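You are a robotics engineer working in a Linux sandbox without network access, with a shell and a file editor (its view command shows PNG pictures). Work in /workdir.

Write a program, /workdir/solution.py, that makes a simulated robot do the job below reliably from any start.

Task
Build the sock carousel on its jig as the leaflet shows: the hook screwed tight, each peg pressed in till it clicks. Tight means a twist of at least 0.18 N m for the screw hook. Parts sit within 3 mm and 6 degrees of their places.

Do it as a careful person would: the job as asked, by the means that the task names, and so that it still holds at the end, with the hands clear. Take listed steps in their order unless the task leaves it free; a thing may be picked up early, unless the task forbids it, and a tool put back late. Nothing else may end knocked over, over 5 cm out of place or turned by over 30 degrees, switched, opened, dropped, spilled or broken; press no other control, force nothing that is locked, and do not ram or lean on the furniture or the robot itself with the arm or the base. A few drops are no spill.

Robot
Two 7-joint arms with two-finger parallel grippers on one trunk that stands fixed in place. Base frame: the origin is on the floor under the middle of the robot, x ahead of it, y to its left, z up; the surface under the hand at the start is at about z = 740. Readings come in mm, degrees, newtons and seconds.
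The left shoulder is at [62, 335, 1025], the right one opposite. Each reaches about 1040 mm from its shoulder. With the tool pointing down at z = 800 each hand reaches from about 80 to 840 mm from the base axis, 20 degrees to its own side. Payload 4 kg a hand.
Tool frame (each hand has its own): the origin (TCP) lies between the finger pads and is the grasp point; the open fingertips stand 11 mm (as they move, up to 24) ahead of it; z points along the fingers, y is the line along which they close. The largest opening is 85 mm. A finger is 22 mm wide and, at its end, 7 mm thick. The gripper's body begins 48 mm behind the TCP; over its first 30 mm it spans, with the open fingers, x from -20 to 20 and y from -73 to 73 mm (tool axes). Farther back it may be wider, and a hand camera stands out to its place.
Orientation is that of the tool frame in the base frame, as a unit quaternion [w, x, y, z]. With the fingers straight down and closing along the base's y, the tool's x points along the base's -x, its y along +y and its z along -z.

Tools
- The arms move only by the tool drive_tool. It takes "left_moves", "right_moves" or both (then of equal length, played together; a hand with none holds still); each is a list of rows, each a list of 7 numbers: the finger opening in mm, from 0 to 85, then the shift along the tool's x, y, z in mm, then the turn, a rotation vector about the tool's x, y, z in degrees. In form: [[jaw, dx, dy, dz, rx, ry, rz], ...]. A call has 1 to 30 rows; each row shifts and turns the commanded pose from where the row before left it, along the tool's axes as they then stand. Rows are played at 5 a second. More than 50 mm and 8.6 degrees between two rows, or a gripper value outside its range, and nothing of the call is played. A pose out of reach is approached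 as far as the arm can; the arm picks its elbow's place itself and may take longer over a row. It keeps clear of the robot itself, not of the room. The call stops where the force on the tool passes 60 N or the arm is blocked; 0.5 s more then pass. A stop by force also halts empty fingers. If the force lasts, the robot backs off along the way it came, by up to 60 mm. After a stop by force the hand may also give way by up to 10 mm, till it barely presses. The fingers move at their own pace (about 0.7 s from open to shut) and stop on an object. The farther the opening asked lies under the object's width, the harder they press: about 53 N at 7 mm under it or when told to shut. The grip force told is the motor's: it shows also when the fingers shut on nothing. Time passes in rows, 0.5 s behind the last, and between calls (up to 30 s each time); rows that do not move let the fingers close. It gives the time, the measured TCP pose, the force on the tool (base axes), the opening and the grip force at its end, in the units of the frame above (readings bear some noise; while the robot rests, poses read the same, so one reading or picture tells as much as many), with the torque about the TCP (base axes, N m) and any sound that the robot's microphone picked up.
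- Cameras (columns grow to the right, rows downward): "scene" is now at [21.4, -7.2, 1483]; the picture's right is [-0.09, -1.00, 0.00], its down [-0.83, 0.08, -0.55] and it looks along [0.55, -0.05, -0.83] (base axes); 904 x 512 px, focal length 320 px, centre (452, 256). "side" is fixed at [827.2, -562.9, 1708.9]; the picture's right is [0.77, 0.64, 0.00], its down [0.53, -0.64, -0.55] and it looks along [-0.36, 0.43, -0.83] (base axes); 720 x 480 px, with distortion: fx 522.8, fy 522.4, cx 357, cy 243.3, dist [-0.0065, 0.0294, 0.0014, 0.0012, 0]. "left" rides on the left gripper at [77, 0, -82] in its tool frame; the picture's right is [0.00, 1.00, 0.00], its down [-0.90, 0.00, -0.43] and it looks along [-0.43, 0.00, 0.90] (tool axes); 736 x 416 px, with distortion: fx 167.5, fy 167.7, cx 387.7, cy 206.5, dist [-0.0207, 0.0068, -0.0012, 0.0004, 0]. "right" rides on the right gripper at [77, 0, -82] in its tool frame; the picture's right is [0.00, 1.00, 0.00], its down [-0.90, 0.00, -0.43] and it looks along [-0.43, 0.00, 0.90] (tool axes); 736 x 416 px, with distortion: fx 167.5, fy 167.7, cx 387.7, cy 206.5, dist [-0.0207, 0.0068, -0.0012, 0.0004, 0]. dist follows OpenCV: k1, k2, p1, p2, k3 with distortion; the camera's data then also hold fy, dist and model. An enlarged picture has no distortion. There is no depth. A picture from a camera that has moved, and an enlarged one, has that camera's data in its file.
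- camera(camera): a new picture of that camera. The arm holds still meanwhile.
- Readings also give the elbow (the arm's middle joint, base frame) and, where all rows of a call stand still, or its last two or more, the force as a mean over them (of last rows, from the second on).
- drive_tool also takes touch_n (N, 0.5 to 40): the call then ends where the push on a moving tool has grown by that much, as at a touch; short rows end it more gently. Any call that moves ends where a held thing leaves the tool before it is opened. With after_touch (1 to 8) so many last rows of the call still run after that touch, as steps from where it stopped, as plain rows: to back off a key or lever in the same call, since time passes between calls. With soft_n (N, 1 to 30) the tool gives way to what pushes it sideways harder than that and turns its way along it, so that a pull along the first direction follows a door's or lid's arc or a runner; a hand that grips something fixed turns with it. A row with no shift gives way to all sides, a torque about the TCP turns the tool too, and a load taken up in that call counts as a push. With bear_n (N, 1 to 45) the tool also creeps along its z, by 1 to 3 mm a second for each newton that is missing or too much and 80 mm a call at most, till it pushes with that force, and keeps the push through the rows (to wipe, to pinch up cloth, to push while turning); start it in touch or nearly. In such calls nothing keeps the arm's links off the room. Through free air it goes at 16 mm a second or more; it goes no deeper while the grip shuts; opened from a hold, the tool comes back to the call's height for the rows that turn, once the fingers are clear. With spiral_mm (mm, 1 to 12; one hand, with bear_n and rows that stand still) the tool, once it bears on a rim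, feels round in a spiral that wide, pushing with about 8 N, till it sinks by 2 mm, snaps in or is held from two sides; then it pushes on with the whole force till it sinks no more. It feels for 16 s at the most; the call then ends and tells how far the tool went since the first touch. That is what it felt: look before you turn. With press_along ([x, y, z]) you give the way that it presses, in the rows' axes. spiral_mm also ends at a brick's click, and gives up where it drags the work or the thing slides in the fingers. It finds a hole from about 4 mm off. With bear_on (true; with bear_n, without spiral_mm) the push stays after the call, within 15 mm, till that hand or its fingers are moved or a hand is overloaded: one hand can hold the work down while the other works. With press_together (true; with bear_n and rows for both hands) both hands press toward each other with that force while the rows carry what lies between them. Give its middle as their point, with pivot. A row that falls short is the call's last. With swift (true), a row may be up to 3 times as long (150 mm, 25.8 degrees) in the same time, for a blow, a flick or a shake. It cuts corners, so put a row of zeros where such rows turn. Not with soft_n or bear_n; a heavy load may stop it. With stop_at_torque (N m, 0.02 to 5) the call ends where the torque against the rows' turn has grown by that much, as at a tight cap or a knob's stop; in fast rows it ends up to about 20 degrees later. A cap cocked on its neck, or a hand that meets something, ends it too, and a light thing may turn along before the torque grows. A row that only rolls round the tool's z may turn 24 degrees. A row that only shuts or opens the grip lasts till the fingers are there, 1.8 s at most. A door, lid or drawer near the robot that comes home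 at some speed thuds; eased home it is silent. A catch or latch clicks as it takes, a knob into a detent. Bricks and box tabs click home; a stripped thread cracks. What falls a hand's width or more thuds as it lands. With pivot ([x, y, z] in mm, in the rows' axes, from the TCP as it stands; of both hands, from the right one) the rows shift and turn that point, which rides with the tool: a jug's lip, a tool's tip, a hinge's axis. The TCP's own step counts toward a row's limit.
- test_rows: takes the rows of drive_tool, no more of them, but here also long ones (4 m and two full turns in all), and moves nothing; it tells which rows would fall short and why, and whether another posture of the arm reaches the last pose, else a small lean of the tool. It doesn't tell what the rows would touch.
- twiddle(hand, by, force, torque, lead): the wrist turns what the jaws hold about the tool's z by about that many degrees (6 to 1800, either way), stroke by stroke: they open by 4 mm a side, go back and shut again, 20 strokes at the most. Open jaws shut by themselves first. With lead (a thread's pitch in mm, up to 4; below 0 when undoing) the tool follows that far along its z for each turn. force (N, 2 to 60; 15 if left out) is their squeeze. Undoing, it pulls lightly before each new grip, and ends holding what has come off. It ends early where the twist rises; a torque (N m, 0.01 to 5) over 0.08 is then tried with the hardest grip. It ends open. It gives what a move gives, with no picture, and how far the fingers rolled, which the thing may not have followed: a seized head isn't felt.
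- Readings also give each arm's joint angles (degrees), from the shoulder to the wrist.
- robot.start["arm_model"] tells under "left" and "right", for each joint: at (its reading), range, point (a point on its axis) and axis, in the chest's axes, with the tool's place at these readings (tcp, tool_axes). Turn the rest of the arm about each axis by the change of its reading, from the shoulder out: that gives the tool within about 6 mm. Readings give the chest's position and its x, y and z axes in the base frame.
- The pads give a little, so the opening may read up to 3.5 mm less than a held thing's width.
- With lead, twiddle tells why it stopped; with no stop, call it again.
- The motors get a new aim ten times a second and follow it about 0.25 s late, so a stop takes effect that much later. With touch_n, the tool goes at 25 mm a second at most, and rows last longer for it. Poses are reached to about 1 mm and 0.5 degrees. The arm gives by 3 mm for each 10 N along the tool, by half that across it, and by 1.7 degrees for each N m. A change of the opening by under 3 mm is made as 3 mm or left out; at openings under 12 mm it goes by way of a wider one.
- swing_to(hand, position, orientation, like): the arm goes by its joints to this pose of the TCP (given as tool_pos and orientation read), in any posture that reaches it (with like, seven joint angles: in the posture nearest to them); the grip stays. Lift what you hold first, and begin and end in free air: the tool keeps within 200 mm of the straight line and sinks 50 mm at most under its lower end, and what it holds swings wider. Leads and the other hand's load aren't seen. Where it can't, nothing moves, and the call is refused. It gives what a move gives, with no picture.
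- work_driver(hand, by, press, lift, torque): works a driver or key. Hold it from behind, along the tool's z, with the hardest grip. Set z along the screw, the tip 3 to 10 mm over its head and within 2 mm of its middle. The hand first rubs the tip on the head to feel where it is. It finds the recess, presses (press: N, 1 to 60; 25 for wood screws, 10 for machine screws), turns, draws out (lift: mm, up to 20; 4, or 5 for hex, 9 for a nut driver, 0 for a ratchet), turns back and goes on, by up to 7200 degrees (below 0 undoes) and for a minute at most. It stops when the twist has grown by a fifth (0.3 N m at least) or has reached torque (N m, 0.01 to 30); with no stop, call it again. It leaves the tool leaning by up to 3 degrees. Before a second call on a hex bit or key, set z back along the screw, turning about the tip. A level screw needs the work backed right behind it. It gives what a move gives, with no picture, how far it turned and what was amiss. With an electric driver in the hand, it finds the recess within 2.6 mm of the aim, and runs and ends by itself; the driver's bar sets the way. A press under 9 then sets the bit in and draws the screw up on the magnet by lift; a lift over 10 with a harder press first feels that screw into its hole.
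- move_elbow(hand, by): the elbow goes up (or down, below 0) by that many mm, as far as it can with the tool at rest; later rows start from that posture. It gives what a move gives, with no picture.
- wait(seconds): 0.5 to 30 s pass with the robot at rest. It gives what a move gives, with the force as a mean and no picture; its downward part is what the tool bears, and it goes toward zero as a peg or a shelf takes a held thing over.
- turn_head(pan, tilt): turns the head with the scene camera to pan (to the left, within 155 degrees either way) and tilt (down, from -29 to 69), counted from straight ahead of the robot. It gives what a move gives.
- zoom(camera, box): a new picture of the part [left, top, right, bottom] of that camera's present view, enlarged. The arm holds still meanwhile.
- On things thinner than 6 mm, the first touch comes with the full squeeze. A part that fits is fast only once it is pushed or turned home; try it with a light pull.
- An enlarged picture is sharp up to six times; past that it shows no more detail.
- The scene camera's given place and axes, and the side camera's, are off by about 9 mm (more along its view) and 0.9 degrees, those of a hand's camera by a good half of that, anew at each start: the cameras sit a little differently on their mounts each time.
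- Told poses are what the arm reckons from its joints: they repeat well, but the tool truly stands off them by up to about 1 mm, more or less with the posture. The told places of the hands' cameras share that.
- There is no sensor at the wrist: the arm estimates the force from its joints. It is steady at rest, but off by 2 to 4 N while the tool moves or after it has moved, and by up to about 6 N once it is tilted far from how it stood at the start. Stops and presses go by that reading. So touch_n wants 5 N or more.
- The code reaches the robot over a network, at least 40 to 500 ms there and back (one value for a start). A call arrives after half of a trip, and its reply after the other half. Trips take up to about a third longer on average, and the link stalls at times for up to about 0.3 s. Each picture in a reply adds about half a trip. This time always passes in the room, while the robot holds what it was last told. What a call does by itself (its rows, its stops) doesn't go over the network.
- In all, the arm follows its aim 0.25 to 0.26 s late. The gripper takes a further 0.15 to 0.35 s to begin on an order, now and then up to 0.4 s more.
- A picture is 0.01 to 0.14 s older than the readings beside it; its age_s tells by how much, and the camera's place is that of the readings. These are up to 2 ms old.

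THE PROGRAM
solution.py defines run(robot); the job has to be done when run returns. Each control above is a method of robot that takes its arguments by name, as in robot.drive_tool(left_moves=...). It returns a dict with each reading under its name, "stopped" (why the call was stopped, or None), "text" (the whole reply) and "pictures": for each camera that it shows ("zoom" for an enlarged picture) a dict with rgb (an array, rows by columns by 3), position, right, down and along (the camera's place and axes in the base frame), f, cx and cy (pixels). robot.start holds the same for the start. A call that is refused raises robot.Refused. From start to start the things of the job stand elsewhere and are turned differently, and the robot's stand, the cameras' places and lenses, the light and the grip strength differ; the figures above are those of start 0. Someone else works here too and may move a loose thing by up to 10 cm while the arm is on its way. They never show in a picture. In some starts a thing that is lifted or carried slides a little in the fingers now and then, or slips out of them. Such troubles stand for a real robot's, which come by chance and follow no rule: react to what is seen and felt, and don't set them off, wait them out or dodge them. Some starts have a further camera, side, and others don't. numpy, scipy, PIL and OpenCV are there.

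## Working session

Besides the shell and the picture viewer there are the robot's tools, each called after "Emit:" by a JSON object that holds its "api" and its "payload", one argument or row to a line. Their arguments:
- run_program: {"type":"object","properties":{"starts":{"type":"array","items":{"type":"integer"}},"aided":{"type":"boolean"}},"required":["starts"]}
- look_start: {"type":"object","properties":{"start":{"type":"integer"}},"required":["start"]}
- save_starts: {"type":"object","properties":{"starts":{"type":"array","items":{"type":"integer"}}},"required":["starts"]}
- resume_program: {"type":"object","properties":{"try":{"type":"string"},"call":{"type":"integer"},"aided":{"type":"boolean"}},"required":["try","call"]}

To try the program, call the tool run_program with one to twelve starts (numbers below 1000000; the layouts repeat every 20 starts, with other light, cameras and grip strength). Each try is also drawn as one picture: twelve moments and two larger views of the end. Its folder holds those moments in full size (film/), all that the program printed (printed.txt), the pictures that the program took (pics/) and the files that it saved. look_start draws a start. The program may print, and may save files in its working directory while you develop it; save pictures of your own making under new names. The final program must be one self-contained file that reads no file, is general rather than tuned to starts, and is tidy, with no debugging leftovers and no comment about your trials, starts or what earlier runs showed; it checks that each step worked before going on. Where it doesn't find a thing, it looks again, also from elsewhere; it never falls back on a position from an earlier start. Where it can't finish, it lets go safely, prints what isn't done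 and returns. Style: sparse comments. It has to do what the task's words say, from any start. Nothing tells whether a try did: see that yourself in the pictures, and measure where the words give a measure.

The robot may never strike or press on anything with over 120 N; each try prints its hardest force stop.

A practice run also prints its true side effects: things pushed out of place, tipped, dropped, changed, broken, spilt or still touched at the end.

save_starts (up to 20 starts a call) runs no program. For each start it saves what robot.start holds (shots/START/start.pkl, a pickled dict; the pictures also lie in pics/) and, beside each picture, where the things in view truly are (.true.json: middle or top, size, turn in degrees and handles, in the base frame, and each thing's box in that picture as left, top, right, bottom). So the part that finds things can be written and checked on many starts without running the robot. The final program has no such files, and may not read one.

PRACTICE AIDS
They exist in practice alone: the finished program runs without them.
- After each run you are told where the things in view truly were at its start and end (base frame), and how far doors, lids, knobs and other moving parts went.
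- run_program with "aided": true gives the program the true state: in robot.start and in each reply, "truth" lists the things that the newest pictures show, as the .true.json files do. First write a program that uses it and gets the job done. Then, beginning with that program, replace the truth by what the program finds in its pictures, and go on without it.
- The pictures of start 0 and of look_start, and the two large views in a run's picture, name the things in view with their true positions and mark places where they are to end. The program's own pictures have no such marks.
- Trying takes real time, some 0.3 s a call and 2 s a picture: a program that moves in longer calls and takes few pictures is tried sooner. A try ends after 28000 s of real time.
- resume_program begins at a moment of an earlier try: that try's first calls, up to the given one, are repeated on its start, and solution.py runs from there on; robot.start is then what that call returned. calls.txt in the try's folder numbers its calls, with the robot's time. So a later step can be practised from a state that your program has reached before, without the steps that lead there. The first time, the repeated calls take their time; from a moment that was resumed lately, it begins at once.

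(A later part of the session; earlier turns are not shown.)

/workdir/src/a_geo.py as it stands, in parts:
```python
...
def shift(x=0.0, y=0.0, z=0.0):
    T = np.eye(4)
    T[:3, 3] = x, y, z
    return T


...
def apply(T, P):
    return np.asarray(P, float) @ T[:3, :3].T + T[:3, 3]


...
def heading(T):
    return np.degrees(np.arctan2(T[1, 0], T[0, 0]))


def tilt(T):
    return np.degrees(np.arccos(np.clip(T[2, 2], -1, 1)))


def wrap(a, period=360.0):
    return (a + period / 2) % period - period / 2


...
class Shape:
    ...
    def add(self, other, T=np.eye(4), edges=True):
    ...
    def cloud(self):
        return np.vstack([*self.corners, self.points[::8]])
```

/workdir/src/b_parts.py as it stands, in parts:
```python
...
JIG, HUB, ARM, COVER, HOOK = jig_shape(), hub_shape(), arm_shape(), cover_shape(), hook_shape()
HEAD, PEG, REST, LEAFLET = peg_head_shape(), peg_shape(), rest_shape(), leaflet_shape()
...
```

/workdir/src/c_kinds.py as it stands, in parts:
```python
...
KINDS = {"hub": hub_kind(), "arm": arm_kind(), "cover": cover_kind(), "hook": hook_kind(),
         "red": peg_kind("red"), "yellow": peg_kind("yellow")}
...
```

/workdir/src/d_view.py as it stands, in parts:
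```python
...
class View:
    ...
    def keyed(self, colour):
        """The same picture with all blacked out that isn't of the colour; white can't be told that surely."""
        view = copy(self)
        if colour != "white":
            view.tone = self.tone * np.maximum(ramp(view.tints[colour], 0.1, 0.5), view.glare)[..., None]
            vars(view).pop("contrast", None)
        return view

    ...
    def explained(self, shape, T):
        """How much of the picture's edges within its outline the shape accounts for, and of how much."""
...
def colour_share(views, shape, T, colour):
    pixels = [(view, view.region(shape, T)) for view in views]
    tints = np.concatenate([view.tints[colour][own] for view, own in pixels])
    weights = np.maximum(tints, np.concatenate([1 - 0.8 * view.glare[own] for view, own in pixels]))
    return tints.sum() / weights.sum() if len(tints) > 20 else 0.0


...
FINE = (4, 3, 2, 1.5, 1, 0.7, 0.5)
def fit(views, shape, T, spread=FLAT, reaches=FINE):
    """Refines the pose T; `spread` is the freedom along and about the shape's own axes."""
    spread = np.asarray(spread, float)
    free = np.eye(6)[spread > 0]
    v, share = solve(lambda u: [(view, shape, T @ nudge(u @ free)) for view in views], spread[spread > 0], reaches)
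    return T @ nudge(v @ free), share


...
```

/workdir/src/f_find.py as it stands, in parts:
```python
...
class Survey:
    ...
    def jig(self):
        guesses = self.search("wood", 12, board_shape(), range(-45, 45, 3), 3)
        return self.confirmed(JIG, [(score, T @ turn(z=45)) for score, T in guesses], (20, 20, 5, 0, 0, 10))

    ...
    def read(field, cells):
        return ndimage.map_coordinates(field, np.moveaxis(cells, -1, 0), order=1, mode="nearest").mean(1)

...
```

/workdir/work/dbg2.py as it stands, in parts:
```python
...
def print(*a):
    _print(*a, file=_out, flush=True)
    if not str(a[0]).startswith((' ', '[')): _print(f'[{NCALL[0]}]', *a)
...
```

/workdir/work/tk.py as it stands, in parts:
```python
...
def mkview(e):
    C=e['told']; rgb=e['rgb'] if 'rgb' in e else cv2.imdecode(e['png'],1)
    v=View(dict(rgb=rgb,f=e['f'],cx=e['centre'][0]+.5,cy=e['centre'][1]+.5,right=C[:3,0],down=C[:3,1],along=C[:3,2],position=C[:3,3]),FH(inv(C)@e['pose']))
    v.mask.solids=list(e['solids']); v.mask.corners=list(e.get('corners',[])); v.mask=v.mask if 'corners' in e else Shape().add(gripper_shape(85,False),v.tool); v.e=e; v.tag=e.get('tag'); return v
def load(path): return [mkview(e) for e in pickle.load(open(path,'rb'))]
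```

```bash
cd /workdir && python work/t23.py arm 3 | cut -c1-230; python work/t23.py hook 2 | head -9 | cut -c1-230; cat > work/t25.py <<'E'
exec(open('/workdir/work/tk.py').read())
from multiprocessing import Pool
S=[s for s in pickle.load(open('work/set.pkl','rb')) if s['who']==sys.argv[1] and s['kind'] in ('red','yellow')][::int(sys.argv[2])]
def one(s):
    k=KINDS[s['kind']]; v=mkview(s['e']); mid=(k.shape.cloud.min(0)+k.shape.cloud.max(0))/2
    L=pickle.load(open(f"runs/{s['run']}/log2.pkl",'rb')); st=L['states'][max(c for c in L['states'] if c<=s['e']['call'])]
    if s['who']=='sight':
        P=min((p[1] for p in st['loose'] if p[0]==s['kind']),key=lambda P:np.linalg.norm(apply(P,PEG.cloud.mean(0))-s['T'][:3,3]),default=None)
        if P is None or tilt(P)>10 or np.linalg.norm(apply(P,PEG.cloud.mean(0))-s['T'][:3,3])>8: return None
        v.mask.add(REST,st['rest']); spread=(10,10,1.5,0,0,10); R=FINE
    else:
        P=s['T']; jig=st['hands'][s['e']['side']=='right']['jig']; v.mask.add(JIG,jig,False)
        for x in st['seats'][1:5]: v.mask.add(ARM,jig@x[2],False)
        spread=(2,2,3,2,2,4); R=(6,*FINE)
    t=min(s['truth'],key=lambda t:np.linalg.norm(apply(P,mid)-t['centre'])); out=[]
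    for d in ((0,0),(3,3),(-3,-3)):
      for w in (v,v.keyed(k.colour)):
        T,sh=fit([w],PEG,P@shift(*d),spread,R); e=w.explained(PEG,T)
        out.append([*((apply(T,mid)-t['centre'])@P[:3,:3]),wrap(heading(T)-t['yaw'],180),sh,e[0]/(e[1]+1e-6),colour_share([v],PEG,T,k.colour)])
    return (s['run'],s['n']),out
with Pool(2) as p: R=[r for r in p.map(one,S) if r]
A=np.array([r[1] for r in R]); print(len(A))
for i,nm in enumerate(('plain','keyed')*3):
    a=A[:,i]; print(nm,np.percentile(np.abs(a[:,:4]),[50,90,98,100],axis=0).T.round(1).tolist(),'share',np.percentile(a[:,4],[0,2,10,50]).round(2),'expl',np.percentile(a[:,5],[0,2,10,50]).round(2),'col',np.percentile(a[:,6],[0,2]).round(2),[R[j][0] for j in np.argsort(a[:,4])[:2]])
E
python work/t25.py sight 2; python work/t25.py inspect 2
```

```text
55 53 prior [[0.4, 1.1, 1.3], [0.3, 0.9, 1.1], [0.8, 1.8, 3.0], [0.3, 0.7, 0.9]]
plain [[0.4, 0.8, 1.3, 1.4], [0.3, 1.0, 1.1, 1.2], [1.2, 1.9, 2.0, 2.1], [0.4, 0.8, 1.0, 1.3]] share [0.81 0.83 0.88 0.92] expl [0.82 0.84 0.86 0.9 ] bias [ 0.29  0.03 -1.09  0.35]
     [('032_start12', 91), ('032_start15', 35), ('032_start15', 26), ('033_start0', 26)]
keyed [[0.5, 1.1, 1.4, 1.6], [0.4, 0.9, 1.1, 1.2], [1.3, 2.4, 3.0, 3.0], [0.9, 2.1, 3.0, 3.4]] share [0.63 0.64 0.69 0.76] expl [0.7  0.71 0.76 0.88] bias [ 0.47  0.06 -1.16  0.91]
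     [('033_start23', 26), ('032_start7', 42), ('033_start22', 32), ('033_start0', 44)]
plain slid [[0.4, 0.9, 1.3, 1.4], [0.3, 1.0, 1.1, 1.2], [1.2, 1.9, 2.1, 4.0], [0.5, 0.9, 2.0, 2.3]] share [0.82 0.83 0.87 0.91] expl [0.81 0.83 0.86 0.89] bias [ 0.29  0.   -1.23  0.39]
     [('033_start19', 26), ('032_start12', 91), ('032_start15', 35), ('032_start15', 26)]
keyed slid [[0.6, 1.0, 1.4, 1.6], [0.5, 0.9, 1.1, 1.2], [1.4, 3.1, 5.4, 10.9], [1.2, 2.4, 2.7, 4.6]] share [0.59 0.59 0.69 0.78] expl [0.7  0.71 0.74 0.87] bias [ 0.56  0.04 -1.44  1.18]
     [('033_start19', 26), ('033_start16', 57), ('032_start4', 44), ('032_start12', 91)]
033_start32 60 [ -1.4  -0.3  -0.8 179.7] plain [ -0.47  -0.25  -1.27 179.55   0.92   0.79] keyed [ -0.16  -0.21  -1.6  179.66   0.76   0.71]
033_start32 86 [  -0.3    0.6   -0.4 -178.8] plain [  -0.02    0.69   -0.5  -178.51    0.66    0.81] keyed [   0.12    0.58   -0.28 -178.49    0.59    0.87]
38 37 prior [[0.8, 1.6, 3.6], [0.5, 1.3, 2.0], [1.0, 2.7, 3.8], [0.6, 1.1, 1.3]]
plain [[0.6, 1.8, 2.5, 4.1], [0.5, 1.2, 1.7, 1.7], [0.7, 1.6, 1.9, 1.9], [0.8, 1.4, 1.8, 1.8]] share [0.82 0.83 0.86 0.92] expl [0.27 0.3  0.34 0.69] bias [ 0.37  0.41  0.55 -0.73]
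     [('033_start0', 59), ('032_start4', 56), ('033_start16', 69), ('033_start22', 56)]
keyed [[0.9, 2.0, 2.5, 2.6], [0.6, 1.4, 1.9, 2.2], [1.0, 3.5, 5.6, 6.5], [0.5, 1.8, 2.8, 3.2]] share [0.48 0.54 0.71 0.81] expl [0.24 0.29 0.33 0.62] bias [ 0.82  0.39 -0.28 -0.36]
     [('033_start5', 86), ('032_start10', 59), ('032_start13', 59), ('032_start7', 63)]
plain slid [[0.9, 2.0, 3.5, 4.2], [1.0, 2.7, 3.1, 3.1], [1.0, 2.3, 3.5, 4.8], [1.3, 2.5, 3.5, 4.2]] share [0.29 0.31 0.39 0.89] expl [0.3  0.31 0.34 0.46] bias [ 0.55  0.49 -0.12 -1.31]
     [('033_start11', 72), ('033_start5', 86), ('032_start9', 59), ('033_start0', 59)]
keyed slid [[1.2, 2.7, 3.3, 4.1], [1.1, 1.7, 2.3, 2.6], [1.3, 3.4, 4.6, 4.7], [1.2, 2.6, 4.0, 6.3]] share [0.39 0.42 0.51 0.78] expl [0.23 0.26 0.32 0.51] bias [ 0.9   0.48 -0.99 -1.19]
     [('033_start22', 56), ('033_start19', 59), ('033_start0', 59), ('032_start10', 59)]
145
plain [[0.6, 1.5, 2.2, 2.4], [0.5, 1.4, 2.2, 2.8], [0.3, 0.7, 0.9, 2.6], [0.4, 0.8, 1.3, 7.4]] share [0.62 0.82 0.89 0.93] expl [0.47 0.53 0.58 0.74] col [0.87 0.95] [('033_start21', 81), ('032_start7', 113)]
keyed [[0.5, 1.4, 1.9, 2.0], [0.4, 1.4, 2.1, 2.7], [0.3, 0.9, 1.1, 1.3], [0.3, 0.6, 1.1, 1.5]] share [0.84 0.86 0.89 0.94] expl [0.43 0.45 0.58 0.78] col [0.95 0.95] [('033_start23', 124), ('032_start12', 150)]
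plain [[0.7, 2.2, 4.2, 6.7], [0.5, 1.4, 2.2, 2.8], [0.3, 0.7, 0.9, 1.8], [0.4, 0.8, 1.2, 2.2]] share [0.6  0.67 0.81 0.92] expl [0.47 0.48 0.52 0.72] col [0.8  0.87] [('032_start12', 150), ('033_start22', 122)]
keyed [[0.6, 2.2, 4.7, 6.8], [0.6, 1.6, 2.3, 2.7], [0.3, 0.8, 1.2, 1.4], [0.3, 1.0, 4.2, 9.2]] share [0.47 0.61 0.76 0.92] expl [0.29 0.33 0.44 0.73] col [0.8  0.82] [('033_start11', 94), ('033_start18', 150)]
plain [[1.7, 5.0, 6.0, 7.3], [0.8, 2.3, 3.7, 4.1], [0.2, 0.5, 0.8, 1.6], [0.6, 5.2, 9.0, 15.3]] share [0.24 0.42 0.51 0.67] expl [0.28 0.33 0.39 0.65] col [0.65 0.74] [('032_start4', 97), ('032_start4', 81)]
keyed [[0.6, 3.6, 4.5, 4.9], [0.5, 1.7, 2.7, 6.3], [0.3, 0.8, 1.1, 1.4], [0.3, 2.5, 11.6, 14.9]] share [0.27 0.34 0.65 0.92] expl [0.43 0.47 0.56 0.74] col [0.56 0.77] [('032_start12', 156), ('033_start32', 116)]
73
plain [[0.5, 1.3, 1.8, 2.3], [0.7, 1.3, 1.7, 2.2], [0.7, 1.5, 1.9, 2.2], [0.3, 1.0, 1.3, 1.7]] share [0.78 0.8  0.91 0.98] expl [0.42 0.49 0.51 0.86] col [0.72 0.76] [('032_start13', 102), ('032_start12', 161)]
keyed [[0.4, 1.4, 2.0, 2.2], [0.7, 1.4, 1.8, 2.2], [0.8, 2.0, 2.6, 2.8], [0.4, 0.8, 1.2, 1.4]] share [0.85 0.89 0.91 0.98] expl [0.34 0.4  0.43 0.86] col [0.72 0.75] [('033_start11', 117), ('032_start13', 102)]
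plain [[1.1, 2.1, 3.1, 3.5], [1.5, 3.6, 4.3, 4.7], [1.5, 4.1, 5.2, 5.7], [0.5, 1.6, 2.8, 6.8]] share [0.56 0.59 0.64 0.92] expl [0.3  0.32 0.37 0.67] col [0.53 0.61] [('032_start12', 161), ('033_start17', 76)]
keyed [[0.8, 2.1, 3.3, 3.5], [0.9, 1.6, 2.0, 2.0], [1.1, 2.3, 2.9, 3.9], [0.3, 0.9, 1.3, 2.7]] share [0.5  0.57 0.75 0.96] expl [0.28 0.3  0.41 0.86] col [0.57 0.68] [('032_start10', 96), ('032_start10', 110)]
plain [[1.0, 2.5, 3.7, 4.0], [1.4, 3.5, 4.4, 4.7], [1.0, 2.6, 4.2, 4.6], [0.6, 3.1, 5.9, 6.7]] share [0.51 0.54 0.6  0.78] expl [0.25 0.27 0.39 0.67] col [0.59 0.64] [('033_start14', 102), ('032_start10', 110)]
keyed [[0.6, 2.1, 2.9, 3.0], [0.8, 1.6, 2.0, 2.3], [1.0, 2.4, 3.2, 4.9], [0.3, 0.7, 1.3, 5.1]] share [0.66 0.77 0.9  0.96] expl [0.36 0.42 0.46 0.89] col [0.59 0.74] [('032_start13', 102), ('032_start15', 76)]
```

```bash
cd /workdir && ls runs/033_start32/film shots/12/pics | head -30; python - <<'E'
import cv2,glob,numpy as np
f=[x for x in sorted(glob.glob('shots/12/pics/*.png')) if 'scene' in x or 'side' in x]+sorted(glob.glob('runs/033_start32/film/*.png'))[2:3]
ims=[cv2.imread(x) for x in f]; print(f,[i.shape for i in ims])
H=480; cv2.imwrite('work/o.png',np.hstack([cv2.resize(i,(int(i.shape[1]*H/i.shape[0]),H)) for i in ims]))
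E
grep -n "pass_on\|elbow" runs/033_start32/trace.txt | head -5
```

```text
runs/033_start32/film:
00_0s.png
01_52s.png
02_138s.png
03_222s.png
04_439s.png
05_686s.png
06_941s.png
07_1162s.png
08_1598s.png
09_1969s.png
10_2555s.png
11_2771s.png

shots/12/pics:
000_left.json
000_left.png
000_left.true.json
000_right.json
000_right.png
000_right.true.json
000_scene.json
000_scene.png
000_scene.true.json
000_side.json
000_side.png
000_side.true.json
['shots/12/pics/000_scene.png', 'shots/12/pics/000_side.png', 'runs/033_start32/film/02_138s.png'] [(512, 904, 3), (480, 720, 3), (400, 640, 3)]
108:[220] t336.7 pass_on left arm#3
120:[268] t405.7 pass_on left arm#3
133:[318] t487.6 pass_on left arm#3
135:    v84 pass_on [-0.9  -2.74  0.96] rv[ 0.37 -0.79 -0.01] 0.72 x 0.91
178:[380] t610.0 pass_on left hook#6
```

View /workdir/work/o.png

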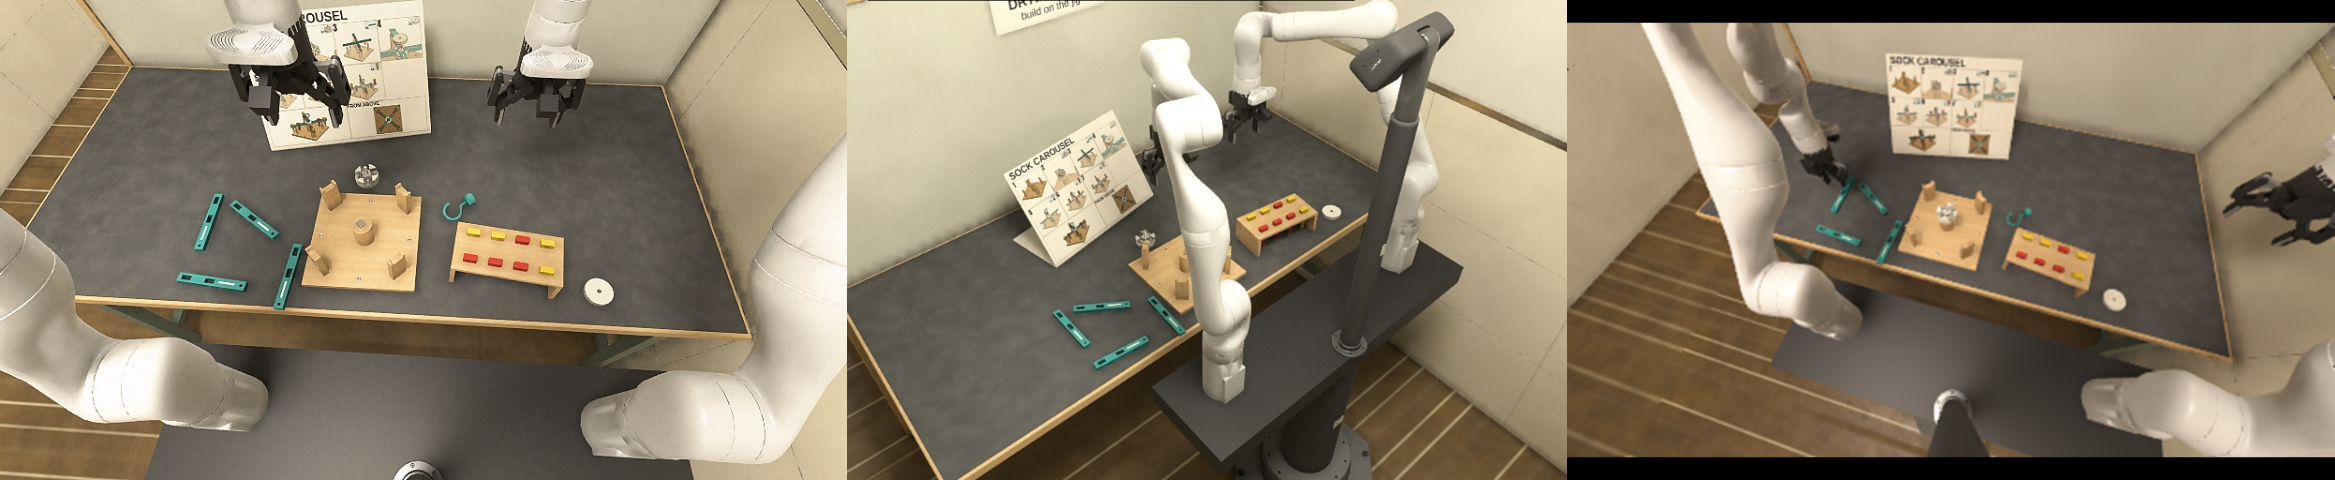

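```bash
cd /workdir; wc -l src/*.py; cat src/a_geo.py src/b_parts.py src/c_kinds.py
```

```text
  231 src/a_geo.py
  184 src/b_parts.py
  137 src/c_kinds.py
  220 src/d_view.py
  186 src/e_hand.py
  201 src/f_find.py
  141 src/g_plan.py
  706 src/h_job.py
    8 src/y_run.py
 2014 total
"""Builds the sock carousel: hub, four arms, cover, hook, red pegs, yellow pegs.

Lengths are mm, angles degrees. A pose is a 4x4 matrix in the base frame.
"""
from copy import copy
from functools import cache, cached_property, partial
from itertools import islice, product

import cv2
import numpy as np
from scipy import ndimage
from scipy.optimize import linear_sum_assignment
from scipy.spatial.transform import Rotation

TABLE = 740.0


# ---------------------------------------------------------------- poses

def shift(x=0.0, y=0.0, z=0.0):
    T = np.eye(4)
    T[:3, 3] = x, y, z
    return T


def turn(x=0.0, y=0.0, z=0.0):
    T = np.eye(4)
    T[:3, :3] = Rotation.from_rotvec([x, y, z], degrees=True).as_matrix()
    return T


def nudge(v):
    return shift(*v[:3]) @ turn(*v[3:])


def inv(T):
    return np.linalg.inv(T)


def apply(T, P):
    return np.asarray(P, float) @ T[:3, :3].T + T[:3, 3]


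def rotvec(T):
    return Rotation.from_matrix(T[:3, :3]).as_rotvec(degrees=True)


def heading(T):
    return np.degrees(np.arctan2(T[1, 0], T[0, 0]))


def tilt(T):
    return np.degrees(np.arccos(np.clip(T[2, 2], -1, 1)))


def wrap(a, period=360.0):
    return (a + period / 2) % period - period / 2


def ramp(value, low, high):
    return np.clip((value - low) / (high - low), 0, 1)


def unit(v):
    return v / np.maximum(np.linalg.norm(v, axis=-1, keepdims=True), 1e-9)


def apart(A, B):
    return np.linalg.norm(A[:3, 3] - B[:3, 3]), np.linalg.norm(rotvec(inv(A) @ B))


FLIP = turn(y=180)


def downward(x, y, z, yaw=0.0):
    """A tool pose with the fingers down and the camera looking toward `yaw`."""
    return shift(x, y, z) @ turn(z=yaw) @ FLIP


def between(A, B, extra=0.0):
    """Tool poses from A to B, one row apart, turning `extra` degrees more than the shortest way."""
    ends = []
    for T in (A, B):
        lean = unit(np.cross([0, 0, -1], T[:3, 2])) * tilt(T @ FLIP)
        ends.append(np.r_[T[:3, 3], lean, heading(turn(*-lean) @ T @ FLIP)])
    way = ends[1] - ends[0]
    way[6] = wrap(way[6]) + extra
    n = int(max(np.linalg.norm(way[:3]) / 42, np.linalg.norm(way[3:]) / 7.8) + 0.99)
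    steps = [ends[0] + way * k / n for k in range(1, n + 1)]
    return [nudge(v[:6]) @ turn(z=v[6]) @ FLIP for v in steps]


# ---------------------------------------------------------------- shapes

class Shape:
    """Edges to be seen, tubes whose outline is seen, and convex solids that hide things.

    `detail` is the share of the real thing's edges that the shape holds.
    """

    def __init__(self, step=1.5, detail=0.85):
        self.step, self.detail = step, detail
        self.points, self.tangents = np.zeros((0, 3)), np.zeros((0, 3))
        self.cores, self.axes, self.radii = np.zeros((0, 3)), np.zeros((0, 3)), np.zeros(0)
        self.solids, self.corners = [], []

    def _along(self, a, b):
        a, b = np.array(a, float), np.array(b, float)
        n = int(np.linalg.norm(b - a) / self.step + 0.37) + 1
        return a + np.outer((np.arange(n) + 1) / (n + 1), b - a), np.tile(unit(b - a), (n, 1))

    def _edge(self, points, tangents):
        self.points = np.vstack([self.points, points])
        self.tangents = np.vstack([self.tangents, tangents])

    def line(self, a, b):
        self._edge(*self._along(a, b))

    def rectangle(self, x0, x1, y0, y1, z):
        corners = [(x0, y0, z), (x1, y0, z), (x1, y1, z), (x0, y1, z)]
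        for k in range(4):
            self.line(corners[k - 1], corners[k])

    def arc(self, x, y, z, r, start=0.0, end=360.0):
        n = max(8, int(np.radians(end - start) * r / self.step + 0.37))
        a = np.radians(start + (end - start) * (np.arange(n) + 0.5) / n)
        c, s = np.cos(a), np.sin(a)
        self._edge(np.c_[x + r * c, y + r * s, z + 0 * a], np.c_[-s, c, 0 * a])

    def tube(self, a, b, r):
        cores, axes = self._along(a, b)
        self.cores = np.vstack([self.cores, cores])
        self.axes = np.vstack([self.axes, axes])
        self.radii = np.r_[self.radii, np.full(len(cores), r)]

    def prism(self, outline, z0, z1):
        a = np.array(outline, float)
        e = np.roll(a, -1, 0) - a
        n = unit(np.c_[e[:, 1], -e[:, 0], 0 * e[:, 0]])
        sides = np.c_[n, -(n[:, :2] * a).sum(1)]
        self.solids.append(np.vstack([sides, [0, 0, 1, -z1], [0, 0, -1, z0]]))
        self.corners.append(np.array([(x, y, z) for x, y in outline for z in (z0, z1)], float))

    def block(self, x0, x1, y0, y1, z0, z1):
        self.prism([(x0, y0), (x1, y0), (x1, y1), (x0, y1)], z0, z1)

    def drum(self, x, y, r, z0, z1, sides=16):
        a = np.arange(sides) * 2 * np.pi / sides
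        self.prism(np.c_[x + r * np.cos(a), y + r * np.sin(a)], z0, z1)

    def box(self, x0, x1, y0, y1, z0, z1, foot=True):
        self.block(x0, x1, y0, y1, z0, z1)
        self.rectangle(x0, x1, y0, y1, z1)
        if foot:
            self.rectangle(x0, x1, y0, y1, z0)
        for x in (x0, x1):
            for y in (y0, y1):
                self.line((x, y, z0), (x, y, z1))

    def cylinder(self, x, y, r, z0, z1, foot=True):
        self.drum(x, y, r, z0, z1, 24 if r > 10 else 8)
        self.arc(x, y, z1, r)
        if foot:
            self.arc(x, y, z0, r)
        self.tube((x, y, z0), (x, y, z1), r)

    def add(self, other, T=np.eye(4), edges=True):
        if edges:
            self._edge(apply(T, other.points), other.tangents @ T[:3, :3].T)
            self.cores = np.vstack([self.cores, apply(T, other.cores)])
            self.axes = np.vstack([self.axes, other.axes @ T[:3, :3].T])
            self.radii = np.r_[self.radii, other.radii]
        back = inv(T)
        self.solids += [planes @ back for planes in other.solids]
        self.corners += [apply(T, corners) for corners in other.corners]
        return self

    def moved(self, T):
        return Shape(detail=self.detail).add(self, T)

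    def edges(self, eye):
        ray = eye - self.cores
        ray -= self.axes * (ray * self.axes).sum(1, keepdims=True)
        sine = (self.radii / np.maximum(np.linalg.norm(ray, axis=1), self.radii + 0.1))[:, None]
        ray = unit(ray)
        side = np.cross(self.axes, ray) * np.sqrt(1 - sine ** 2)
        r = self.radii[:, None]
        rims = [self.cores + r * (ray * sine + s * side) for s in (1, -1)]
        return np.vstack([self.points, *rims]), np.vstack([self.tangents, self.axes, self.axes])

    def depth(self, eye, rays, margin=0.0):
        """How far each ray, of unit length, goes before it meets a solid."""
        first = np.full(len(rays), np.inf)
        for planes, corners in zip(self.solids, self.corners):
            cone = unit(corners - eye)
            axis = unit(cone.sum(0))
            width = (cone @ axis).min()
            near = np.flatnonzero(rays @ axis > (width - 0.002 if width > 0 else -1))
            if len(near):
                rate = rays[near] @ planes[:, :3].T
                t = (margin - planes[:, :3] @ eye - planes[:, 3]) / np.where(np.abs(rate) < 1e-9, 1e-9, rate)
                enter = np.where(rate < 0, t, 0).max(1)
                enter[enter >= np.where(rate >= 0, t, np.inf).min(1)] = np.inf
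                first[near] = np.minimum(first[near], enter)
        return first

    def hides(self, eye, points, margin=-0.3):
        return self.depth(eye, unit(points - eye), margin) < np.linalg.norm(points - eye, axis=1)

    def outline(self, project, size):
        """The solids as a mask, given a projection of points to pixels."""
        mask = np.zeros(size[::-1], np.uint8)
        for corners in self.corners:
            pixels = np.clip(project(corners), -4000, 4000)
            cv2.fillConvexPoly(mask, cv2.convexHull(np.round(pixels * 8).astype(np.int32)), 1, cv2.LINE_8, 3)
        return mask

    def clearance(self, points, most=40.0):
        """About how far each point stands off the solids."""
        gaps = np.full(len(points), most)
        low, high = points.min(0) - most, points.max(0) + most
        for planes, corners in zip(self.solids, self.corners):
            if (corners.max(0) > low).all() and (corners.min(0) < high).all():
                gaps = np.minimum(gaps, (planes[:, :3] @ points.T + planes[:, 3:]).max(0))
        return gaps

    @cached_property
    def cloud(self):
        return np.vstack([*self.corners, self.points[::8]])


# ---------------------------------------------------------------- the kit and the gripper

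def jig_shape():
    """Origin on the table under the key, x toward one of the forks."""
    s = Shape(3).add(board_shape(), turn(z=45))
    post, fork, screw = Shape(1.5), Shape(2), Shape()
    post.cylinder(0, 0, 22, 12, 69.6)
    post.block(-8, 8, -8, 8, 70, 76)
    post.rectangle(-8, 8, -8, 8, 69.8)
    post.rectangle(-7, 7, -7, 7, 77)
    fork.block(109.6, 123.2, -17.9, 17.9, 12, 82)
    fork.rectangle(109.6, 123.2, -17.9, 17.9, 12)
    for x in (109.6, 123.2):
        fork.line((x, -11, 82.1), (x, 11, 82.1))
    for side in (1, -1):
        y0, y1 = sorted((14 * side, 17.9 * side))
        fork.block(109.6, 123.2, y0, y1, 82, 89.6)
        fork.rectangle(109.6, 123.2, y0, y1, 89.6)
        for x in (109.6, 123.2):
            fork.line((x, 17.9 * side, 12), (x, 17.9 * side, 89.6))
    screw.arc(100.3, 0, 12.5, 4.5)
    for k in range(4):
        s.add(fork, turn(z=90 * k)).add(screw, turn(z=90 * k + 45))
    return s.add(post)


def board_shape():
    s = Shape(3)
    s.box(-119.8, 119.8, -119.8, 119.8, 0, 12, foot=False)
    return s


def hub_shape():
    s, quarter = Shape(1.2), Shape(1.2)
    s.cylinder(0, 0, 29.1, -2, 10, foot=False)
    s.arc(0, 0, 0, 29.1)
    s.box(-9.7, 9.7, -9.7, 9.7, 10, 21.5)
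    s.drum(0, 0, 4, 21.5, 44.4, 8)
    s.tube((0, 0, 21.5), (0, 0, 44.4), 4)
    s.arc(0, 0, 45.3, 3)
    corners = [(10.9, 10.9), (26.8, 10.9), (10.9, 26.8)]
    quarter.prism([*corners[:2], (20.4, 20.4), corners[2]], 10, 21.4)
    for z in (10, 21.4):
        for end in corners[1:]:
            quarter.line((*corners[0], z), (*end, z))
    for corner in corners:
        quarter.line((*corner, 10), (*corner, 21.4))
    quarter.arc(0, 0, 21.4, 28.9, 22, 68)
    quarter.drum(20.1, 0, 2.7, 10, 17.8, 8)
    quarter.tube((20.1, 0, 10), (20.1, 0, 17.8), 2.75)
    quarter.arc(20.1, 0, 18.8, 2.2)
    for k in range(4):
        s.add(quarter, turn(z=90 * k))
    return Shape().add(s, shift(z=2))


def arm_shape():
    """Origin under the middle, x from the pin hole toward the tip."""
    s = Shape(1.5)
    s.box(-74.9, 74.9, -9.9, 9.9, 0, 12)
    s.rectangle(-52.2, -16, -2.05, 2.05, 12)
    for z in (0, 12):
        s.arc(-66, 0, z, 3.17)
        for x in SLOTS.values():
            s.rectangle(x - 10.5, x + 10.5, -5.2, 5.2, z)
    return s


def cover_shape():
    s = Shape(1.5)
    s.cylinder(0, 0, 29, 0, 10)
    s.arc(0, 0, 0, 4.5)
    s.arc(0, 0, 10, 4.5)
    return s


def hook_shape():
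    """Origin under the nut, the ring in the x-z plane."""
    s = Shape(1.2, 0.35)
    s.cylinder(0, 0, 14.2, 0, 17.5)
    s.drum(0, 0, 12, 17.5, 19.2)
    s.arc(0, 0, 19.2, 12.1)
    s.drum(0, 0, 2.5, 19, 34, 6)
    path = [(0, 0, 20.5), (0, 0, 34)]
    path += [(20.3 * np.cos(a), 0, 58 + 20.3 * np.sin(a)) for a in np.radians(np.linspace(-44, 188, 14))]
    for a, b in zip(path, path[1:]):
        s.tube(a, b, 3.3)
    for x, _, z in path[1:]:
        s.block(x - 2.2, x + 2.2, -2.2, 2.2, z - 2.2, z + 2.2)
    return s


def peg_head_shape():
    """Origin under the head, x along it; its edges are rounded."""
    s, r = Shape(1.0, 0.5), 1.8
    x, y, z0, z1 = 14 - r, 7 - r, r, 14 - r
    s.block(-14, 14, -y, y, z0, z1)
    s.block(-x, x, -7, 7, z0, z1)
    s.block(-x, x, -y, y, 0, 14)
    s.block(-13.3, 13.3, -6.3, 6.3, 0.7, 13.3)
    for a in (1, -1):
        for z in (z0, z1):
            s.tube((-x, a * y, z), (x, a * y, z), r)
            s.tube((a * x, -y, z), (a * x, y, z), r)
        for b in (1, -1):
            s.tube((a * x, b * y, z0), (a * x, b * y, z1), r)
    return s


def peg_shape():
    s, legs, face = peg_head_shape(), Shape(), Shape(1.5)
    s.block(-9.4, 9.4, -4.4, 4.4, -13, 0)
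    s.rectangle(-3.5, 3.5, -4.4, 4.4, -59.6)
    legs.prism([(-9.5, -15), (-3.8, -59.6), (3.8, -59.6), (9.5, -15)], -4.4, 4.4)
    lines = [[(9.4, 0), (9.4, -13), (1.6, -13), (1.6, -29)], [(0, -44), (2.2, -47.5), (0, -51)],
             [(2.4, -31), (6.3, -15), (9.5, -15), (5.7, -52), (3.5, -59.6)]]
    for line, side in product(lines, (1, -1)):
        for (x0, z0), (x1, z1) in zip(line, line[1:]):
            face.line((side * x0, z0, 0), (side * x1, z1, 0))
    face.arc(0, -34, 0, 2.3)
    return s.add(legs.add(face, shift(z=4.4)).add(face, shift(z=-4.4)), turn(x=90))


def rest_shape():
    s = Shape(3)
    s.block(-110, 110, -55, 55, 0, 70)
    s.rectangle(-110, 110, -55, 55, 70)
    return s


def leaflet_shape():
    """Origin on the table in the middle of the front edge, x toward the back."""
    s, side = Shape(5), Shape()
    side.prism([(0, 0), (195, 0), (124, 266)], -210, 210)
    s.line((0, -210, 0), (0, 210, 0))
    for y in (-210, 210):
        s.line((0, y, 0), (124, y, 266))
    return s.add(side, turn(x=90))


def finger_reach(gap):
    """How far the fingertips stand ahead of the TCP."""
    return min(24.2, -32.4 + np.sqrt(57.15 ** 2 - (gap / 2 - 5.3) ** 2))


def gripper_boxes(gap):
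    """The two pads first, then the knuckles, the body, the camera and the wrist."""
    tip, y = finger_reach(gap), gap / 2
    finger = [(-11, 11, y, y + 9, tip - 37, tip), (-19, 19, y - 2, y + 22, tip - 58, tip - 37),
              (-19, 19, 0, y / 2 + 47, -62, tip - 58)]
    boxes = [(x0, x1, *sorted((side * y0, side * y1)), z0, z1)
             for x0, x1, y0, y1, z0, z1 in finger for side in (1, -1)]
    return boxes + [(-20, 20, -65 - y / 4, 65 + y / 4, -95, -54), (64, 100, -15, 15, -118, -80),
                    (-55, 38, -38, 38, -125, -82), (-45, 80, -46, 46, -168, -125), (-45, 45, -45, 45, -310, -168)]


@cache
def gripper_shape(gap, camera=True):
    s = Shape()
    for box in gripper_boxes(gap)[:None if camera else 7]:
        s.block(*box)
    return s


@cache
def gripper_cloud(gap):
    """Points on the gripper, and the room that each needs."""
    points, needs = [], []
    for k, box in enumerate(gripper_boxes(gap)):
        low, high = np.reshape(box, (3, 2)).T
        step = 7 if k < 2 else 13 if k < 8 else 24
        grid = np.stack(np.meshgrid(*[np.linspace(a, b, int((b - a) / step) + 2) for a, b in zip(low, high)]), -1)
        points.append(grid[((grid == low) | (grid == high)).any(-1)])
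        needs.append(np.full(len(points[-1]), 1.5 if k < 2 else 4.0 if k < 6 else 7.0))
    return np.vstack(points), np.concatenate(needs)


SLOTS = {"red": 4.2, "yellow": 56.1}
JIG, HUB, ARM, COVER, HOOK = jig_shape(), hub_shape(), arm_shape(), cover_shape(), hook_shape()
HEAD, PEG, REST, LEAFLET = peg_head_shape(), peg_shape(), rest_shape(), leaflet_shape()
HOLES = [shift(x, y, 70) for x in (-75, -25, 25, 75) for y in (-30, 30)]
CAMERA = shift(77, 0, -82) @ turn(z=90) @ turn(x=-25.55)


# ---------------------------------------------------------------- kinds of parts and their seats

class Lie:
    """A usual way for a part to lie on the table.

    `height` is that of its upper side, `yaws` are the turns that give outlines of their own, and
    `twins` the further turns that only its marks tell apart.
    """

    def __init__(self, shape, pose, height, yaws=range(0, 360, 10), twins=(0,)):
        self.shape, self.pose = shape.moved(pose), pose
        self.height, self.yaws, self.twins = height, yaws, twins


class Grip:
    """The tool's pose in the part's frame."""

    def __init__(self, pose, width, cost=0.0):
        self.pose, self.width, self.cost = pose, width, cost


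def pinches(tips, width, yaws=(0, 180), leans=(0, 9, -9, 17, -17, 25, -25), cost=0.0, lie=np.eye(4)):
    """Grips from above with the fingertips at `tips`, leaning about the line along which they close."""
    return [Grip(inv(lie) @ shift(*tips) @ shift(z=11 * abs(np.sin(np.radians(lean)))) @ turn(z=yaw) @ turn(y=lean)
                 @ downward(0, 0, finger_reach(width)), width, cost) for yaw in yaws for lean in leans]


def diameters(z, width, cost=0.0):
    return [((0, 0, z), turn(z=a)[:3, 0], width, cost) for a in range(0, 180, 15)]


class Kind:
    """A kind of part.

    `handles` are (point, closing line, width, cost) for gripping it however it lies. It fits its seat
    at the `turns`, enters it `entry` higher up, and is in once it stands less than `slack` too high.
    """

    def __init__(self, name, shape, colour, lies, grips, handles, turns, entry, slack):
        self.name, self.shape, self.colour = name, shape, colour
        self.lies, self.grips, self.handles = lies, grips, handles
        self.turns, self.entry, self.slack = turns, entry, slack


def hub_kind():
    lies = [Lie(HUB, np.eye(4), 16, (0,), (0, 22, 45, 67))]
    grips = pinches((0, 0, 3), 58, range(45, 360, 90))
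    grips += pinches((0, 0, 3), 58, [a for a in range(0, 360, 15) if a % 90 != 45], cost=0.5)
    return Kind("hub", HUB, "white", lies, grips, diameters(6, 58) + diameters(38, 8, 1), range(0, 360, 90), 8, 4)


def arm_kind():
    lies = [Lie(ARM, np.eye(4), 12, range(0, 180, 4), (0, 180)),
            Lie(ARM, shift(z=12) @ turn(x=180), 12, (), (0, 180))]
    grips = [grip for x, cost in ((-8, 0), (7, 0.3), (-26, 0.6)) for grip in pinches((x, 0, 2.5), 20, cost=cost)]
    handles = [((x, 0, 6), line, width, abs(x) / 40) for x in (-55, -26, 0, 30, 60)
               for line, width in (((0, 1, 0), 20), ((0, 0, 1), 12))]
    return Kind("arm", ARM, "teal", lies, grips, handles, (0,), 12, 3.5)


def cover_kind():
    lies = [Lie(COVER, np.eye(4), 10, (0,))]
    handles = diameters(5, 58) + [(apply(turn(z=a), (20, 0, 5)), (0, 0, 1), 10, 1) for a in range(0, 360, 45)]
    return Kind("cover", COVER, "white", lies, pinches((0, 0, 2), 58, range(0, 360, 20)), handles,
                range(0, 360, 40), 24, 4)


def hook_kind():
    lies = [Lie(HOOK, shift(-35, 0, 14.4) @ turn(y=96) @ turn(z=roll), 12) for roll in (73, -73)]
    grips = list(RING_GRIPS)
    for lie in lies:
        grips += pinches((-26, 0, 3.5), 28, lie=lie.pose)
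    for roll in range(3, 360, 10):
        grips += pinches((9.6, 0, 4.5), 19, (90, 270), (0,), 1.0, turn(y=90) @ turn(z=roll))
    handles = diameters(9, 28) + [((0, 0, 9.6), (0, 0, 1), 19, 2), ((0, 0, 76), (0, 1, 0), 7, 2)]
    return Kind("hook", HOOK, "teal", lies, grips, handles, range(0, 360, 20), 14, 3)


def peg_kind(colour):
    handles = [((0, 0, -17), (1, 0, 0), 19, 0), ((0, 0, -24), (0, 1, 0), 9, 0.5),
               ((0, 0, 7), (0, 1, 0), 14, 1), ((0, 0, 7), (1, 0, 0), 28, 1)]
    return Kind(colour + " peg", PEG, colour, [], pinches((0, 0, 3), 14), handles, (0, 180), 61, 12)


RING_GRIPS = pinches((0, 0, 41), 7, leans=(0,))
THUMBS = [grip for yaw in range(0, 360, 90) for lean in (0, 9, -9, 17, -17)
          for grip in pinches((-6 * np.sign(lean), 0, 14.9), 0, (0,), (lean,), yaw % 180 / 300, turn(z=yaw))]
KINDS = {"hub": hub_kind(), "arm": arm_kind(), "cover": cover_kind(), "hook": hook_kind(),
         "red": peg_kind("red"), "yellow": peg_kind("yellow")}


class Part:
    """A part that isn't built in; `lie` is None unless it lies on the table in a usual way."""

    def __init__(self, kind, pose, lie=None):
        self.kind, self.pose, self.lie = kind, pose, lie

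    @property
    def middle(self):
        return apply(self.pose, self.kind.shape.cloud.mean(0))

    def grips(self):
        grips = list(self.kind.grips)
        if tilt(self.pose) < 6 or (self.lie and self.lie.yaws):
            return grips
        up = self.pose[2, :3]
        for point, line, width, cost in self.kind.handles:
            if abs(up @ line) < 0.55:
                across = unit(np.cross(line, up))
                frame = shift(*point)
                frame[:3, :3] = np.c_[across, line, np.cross(across, line)]
                grips += [grip for grip in pinches((0, 0, -3.5), width, cost=cost, lie=inv(frame))
                          if self.kind.shape.clearance(apply(grip.pose, gripper_cloud(width + 8)[0])).min() > 0]
        return grips


class Seat:
    """A place in the carousel, in the jig's frame, and the seat whose part carries it."""

    def __init__(self, kind, place, base=None):
        self.kind, self.place, self.base = KINDS[kind], place, base
        self.filled = self.done = False
        self.forced = False     # pushed with full force before, with no click: it had clicked already

    def fill(self, filled):
        """A peg isn't done before it has clicked."""
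        self.filled, self.done = bool(filled), bool(filled) and self.kind.shape is not PEG


def carousel():
    hub = Seat("hub", shift(z=69.8))
    arms = [Seat("arm", turn(z=90 * k) @ shift(86.1, 0, 82.4), hub) for k in range(4)]
    cover = Seat("cover", shift(z=94.6), hub)
    pegs = [Seat(colour, arm.place @ shift(x, 0, 12), arm) for colour, x in SLOTS.items() for arm in arms]
    return [hub, *arms, cover, Seat("hook", shift(z=104.6), cover), *pegs]
```

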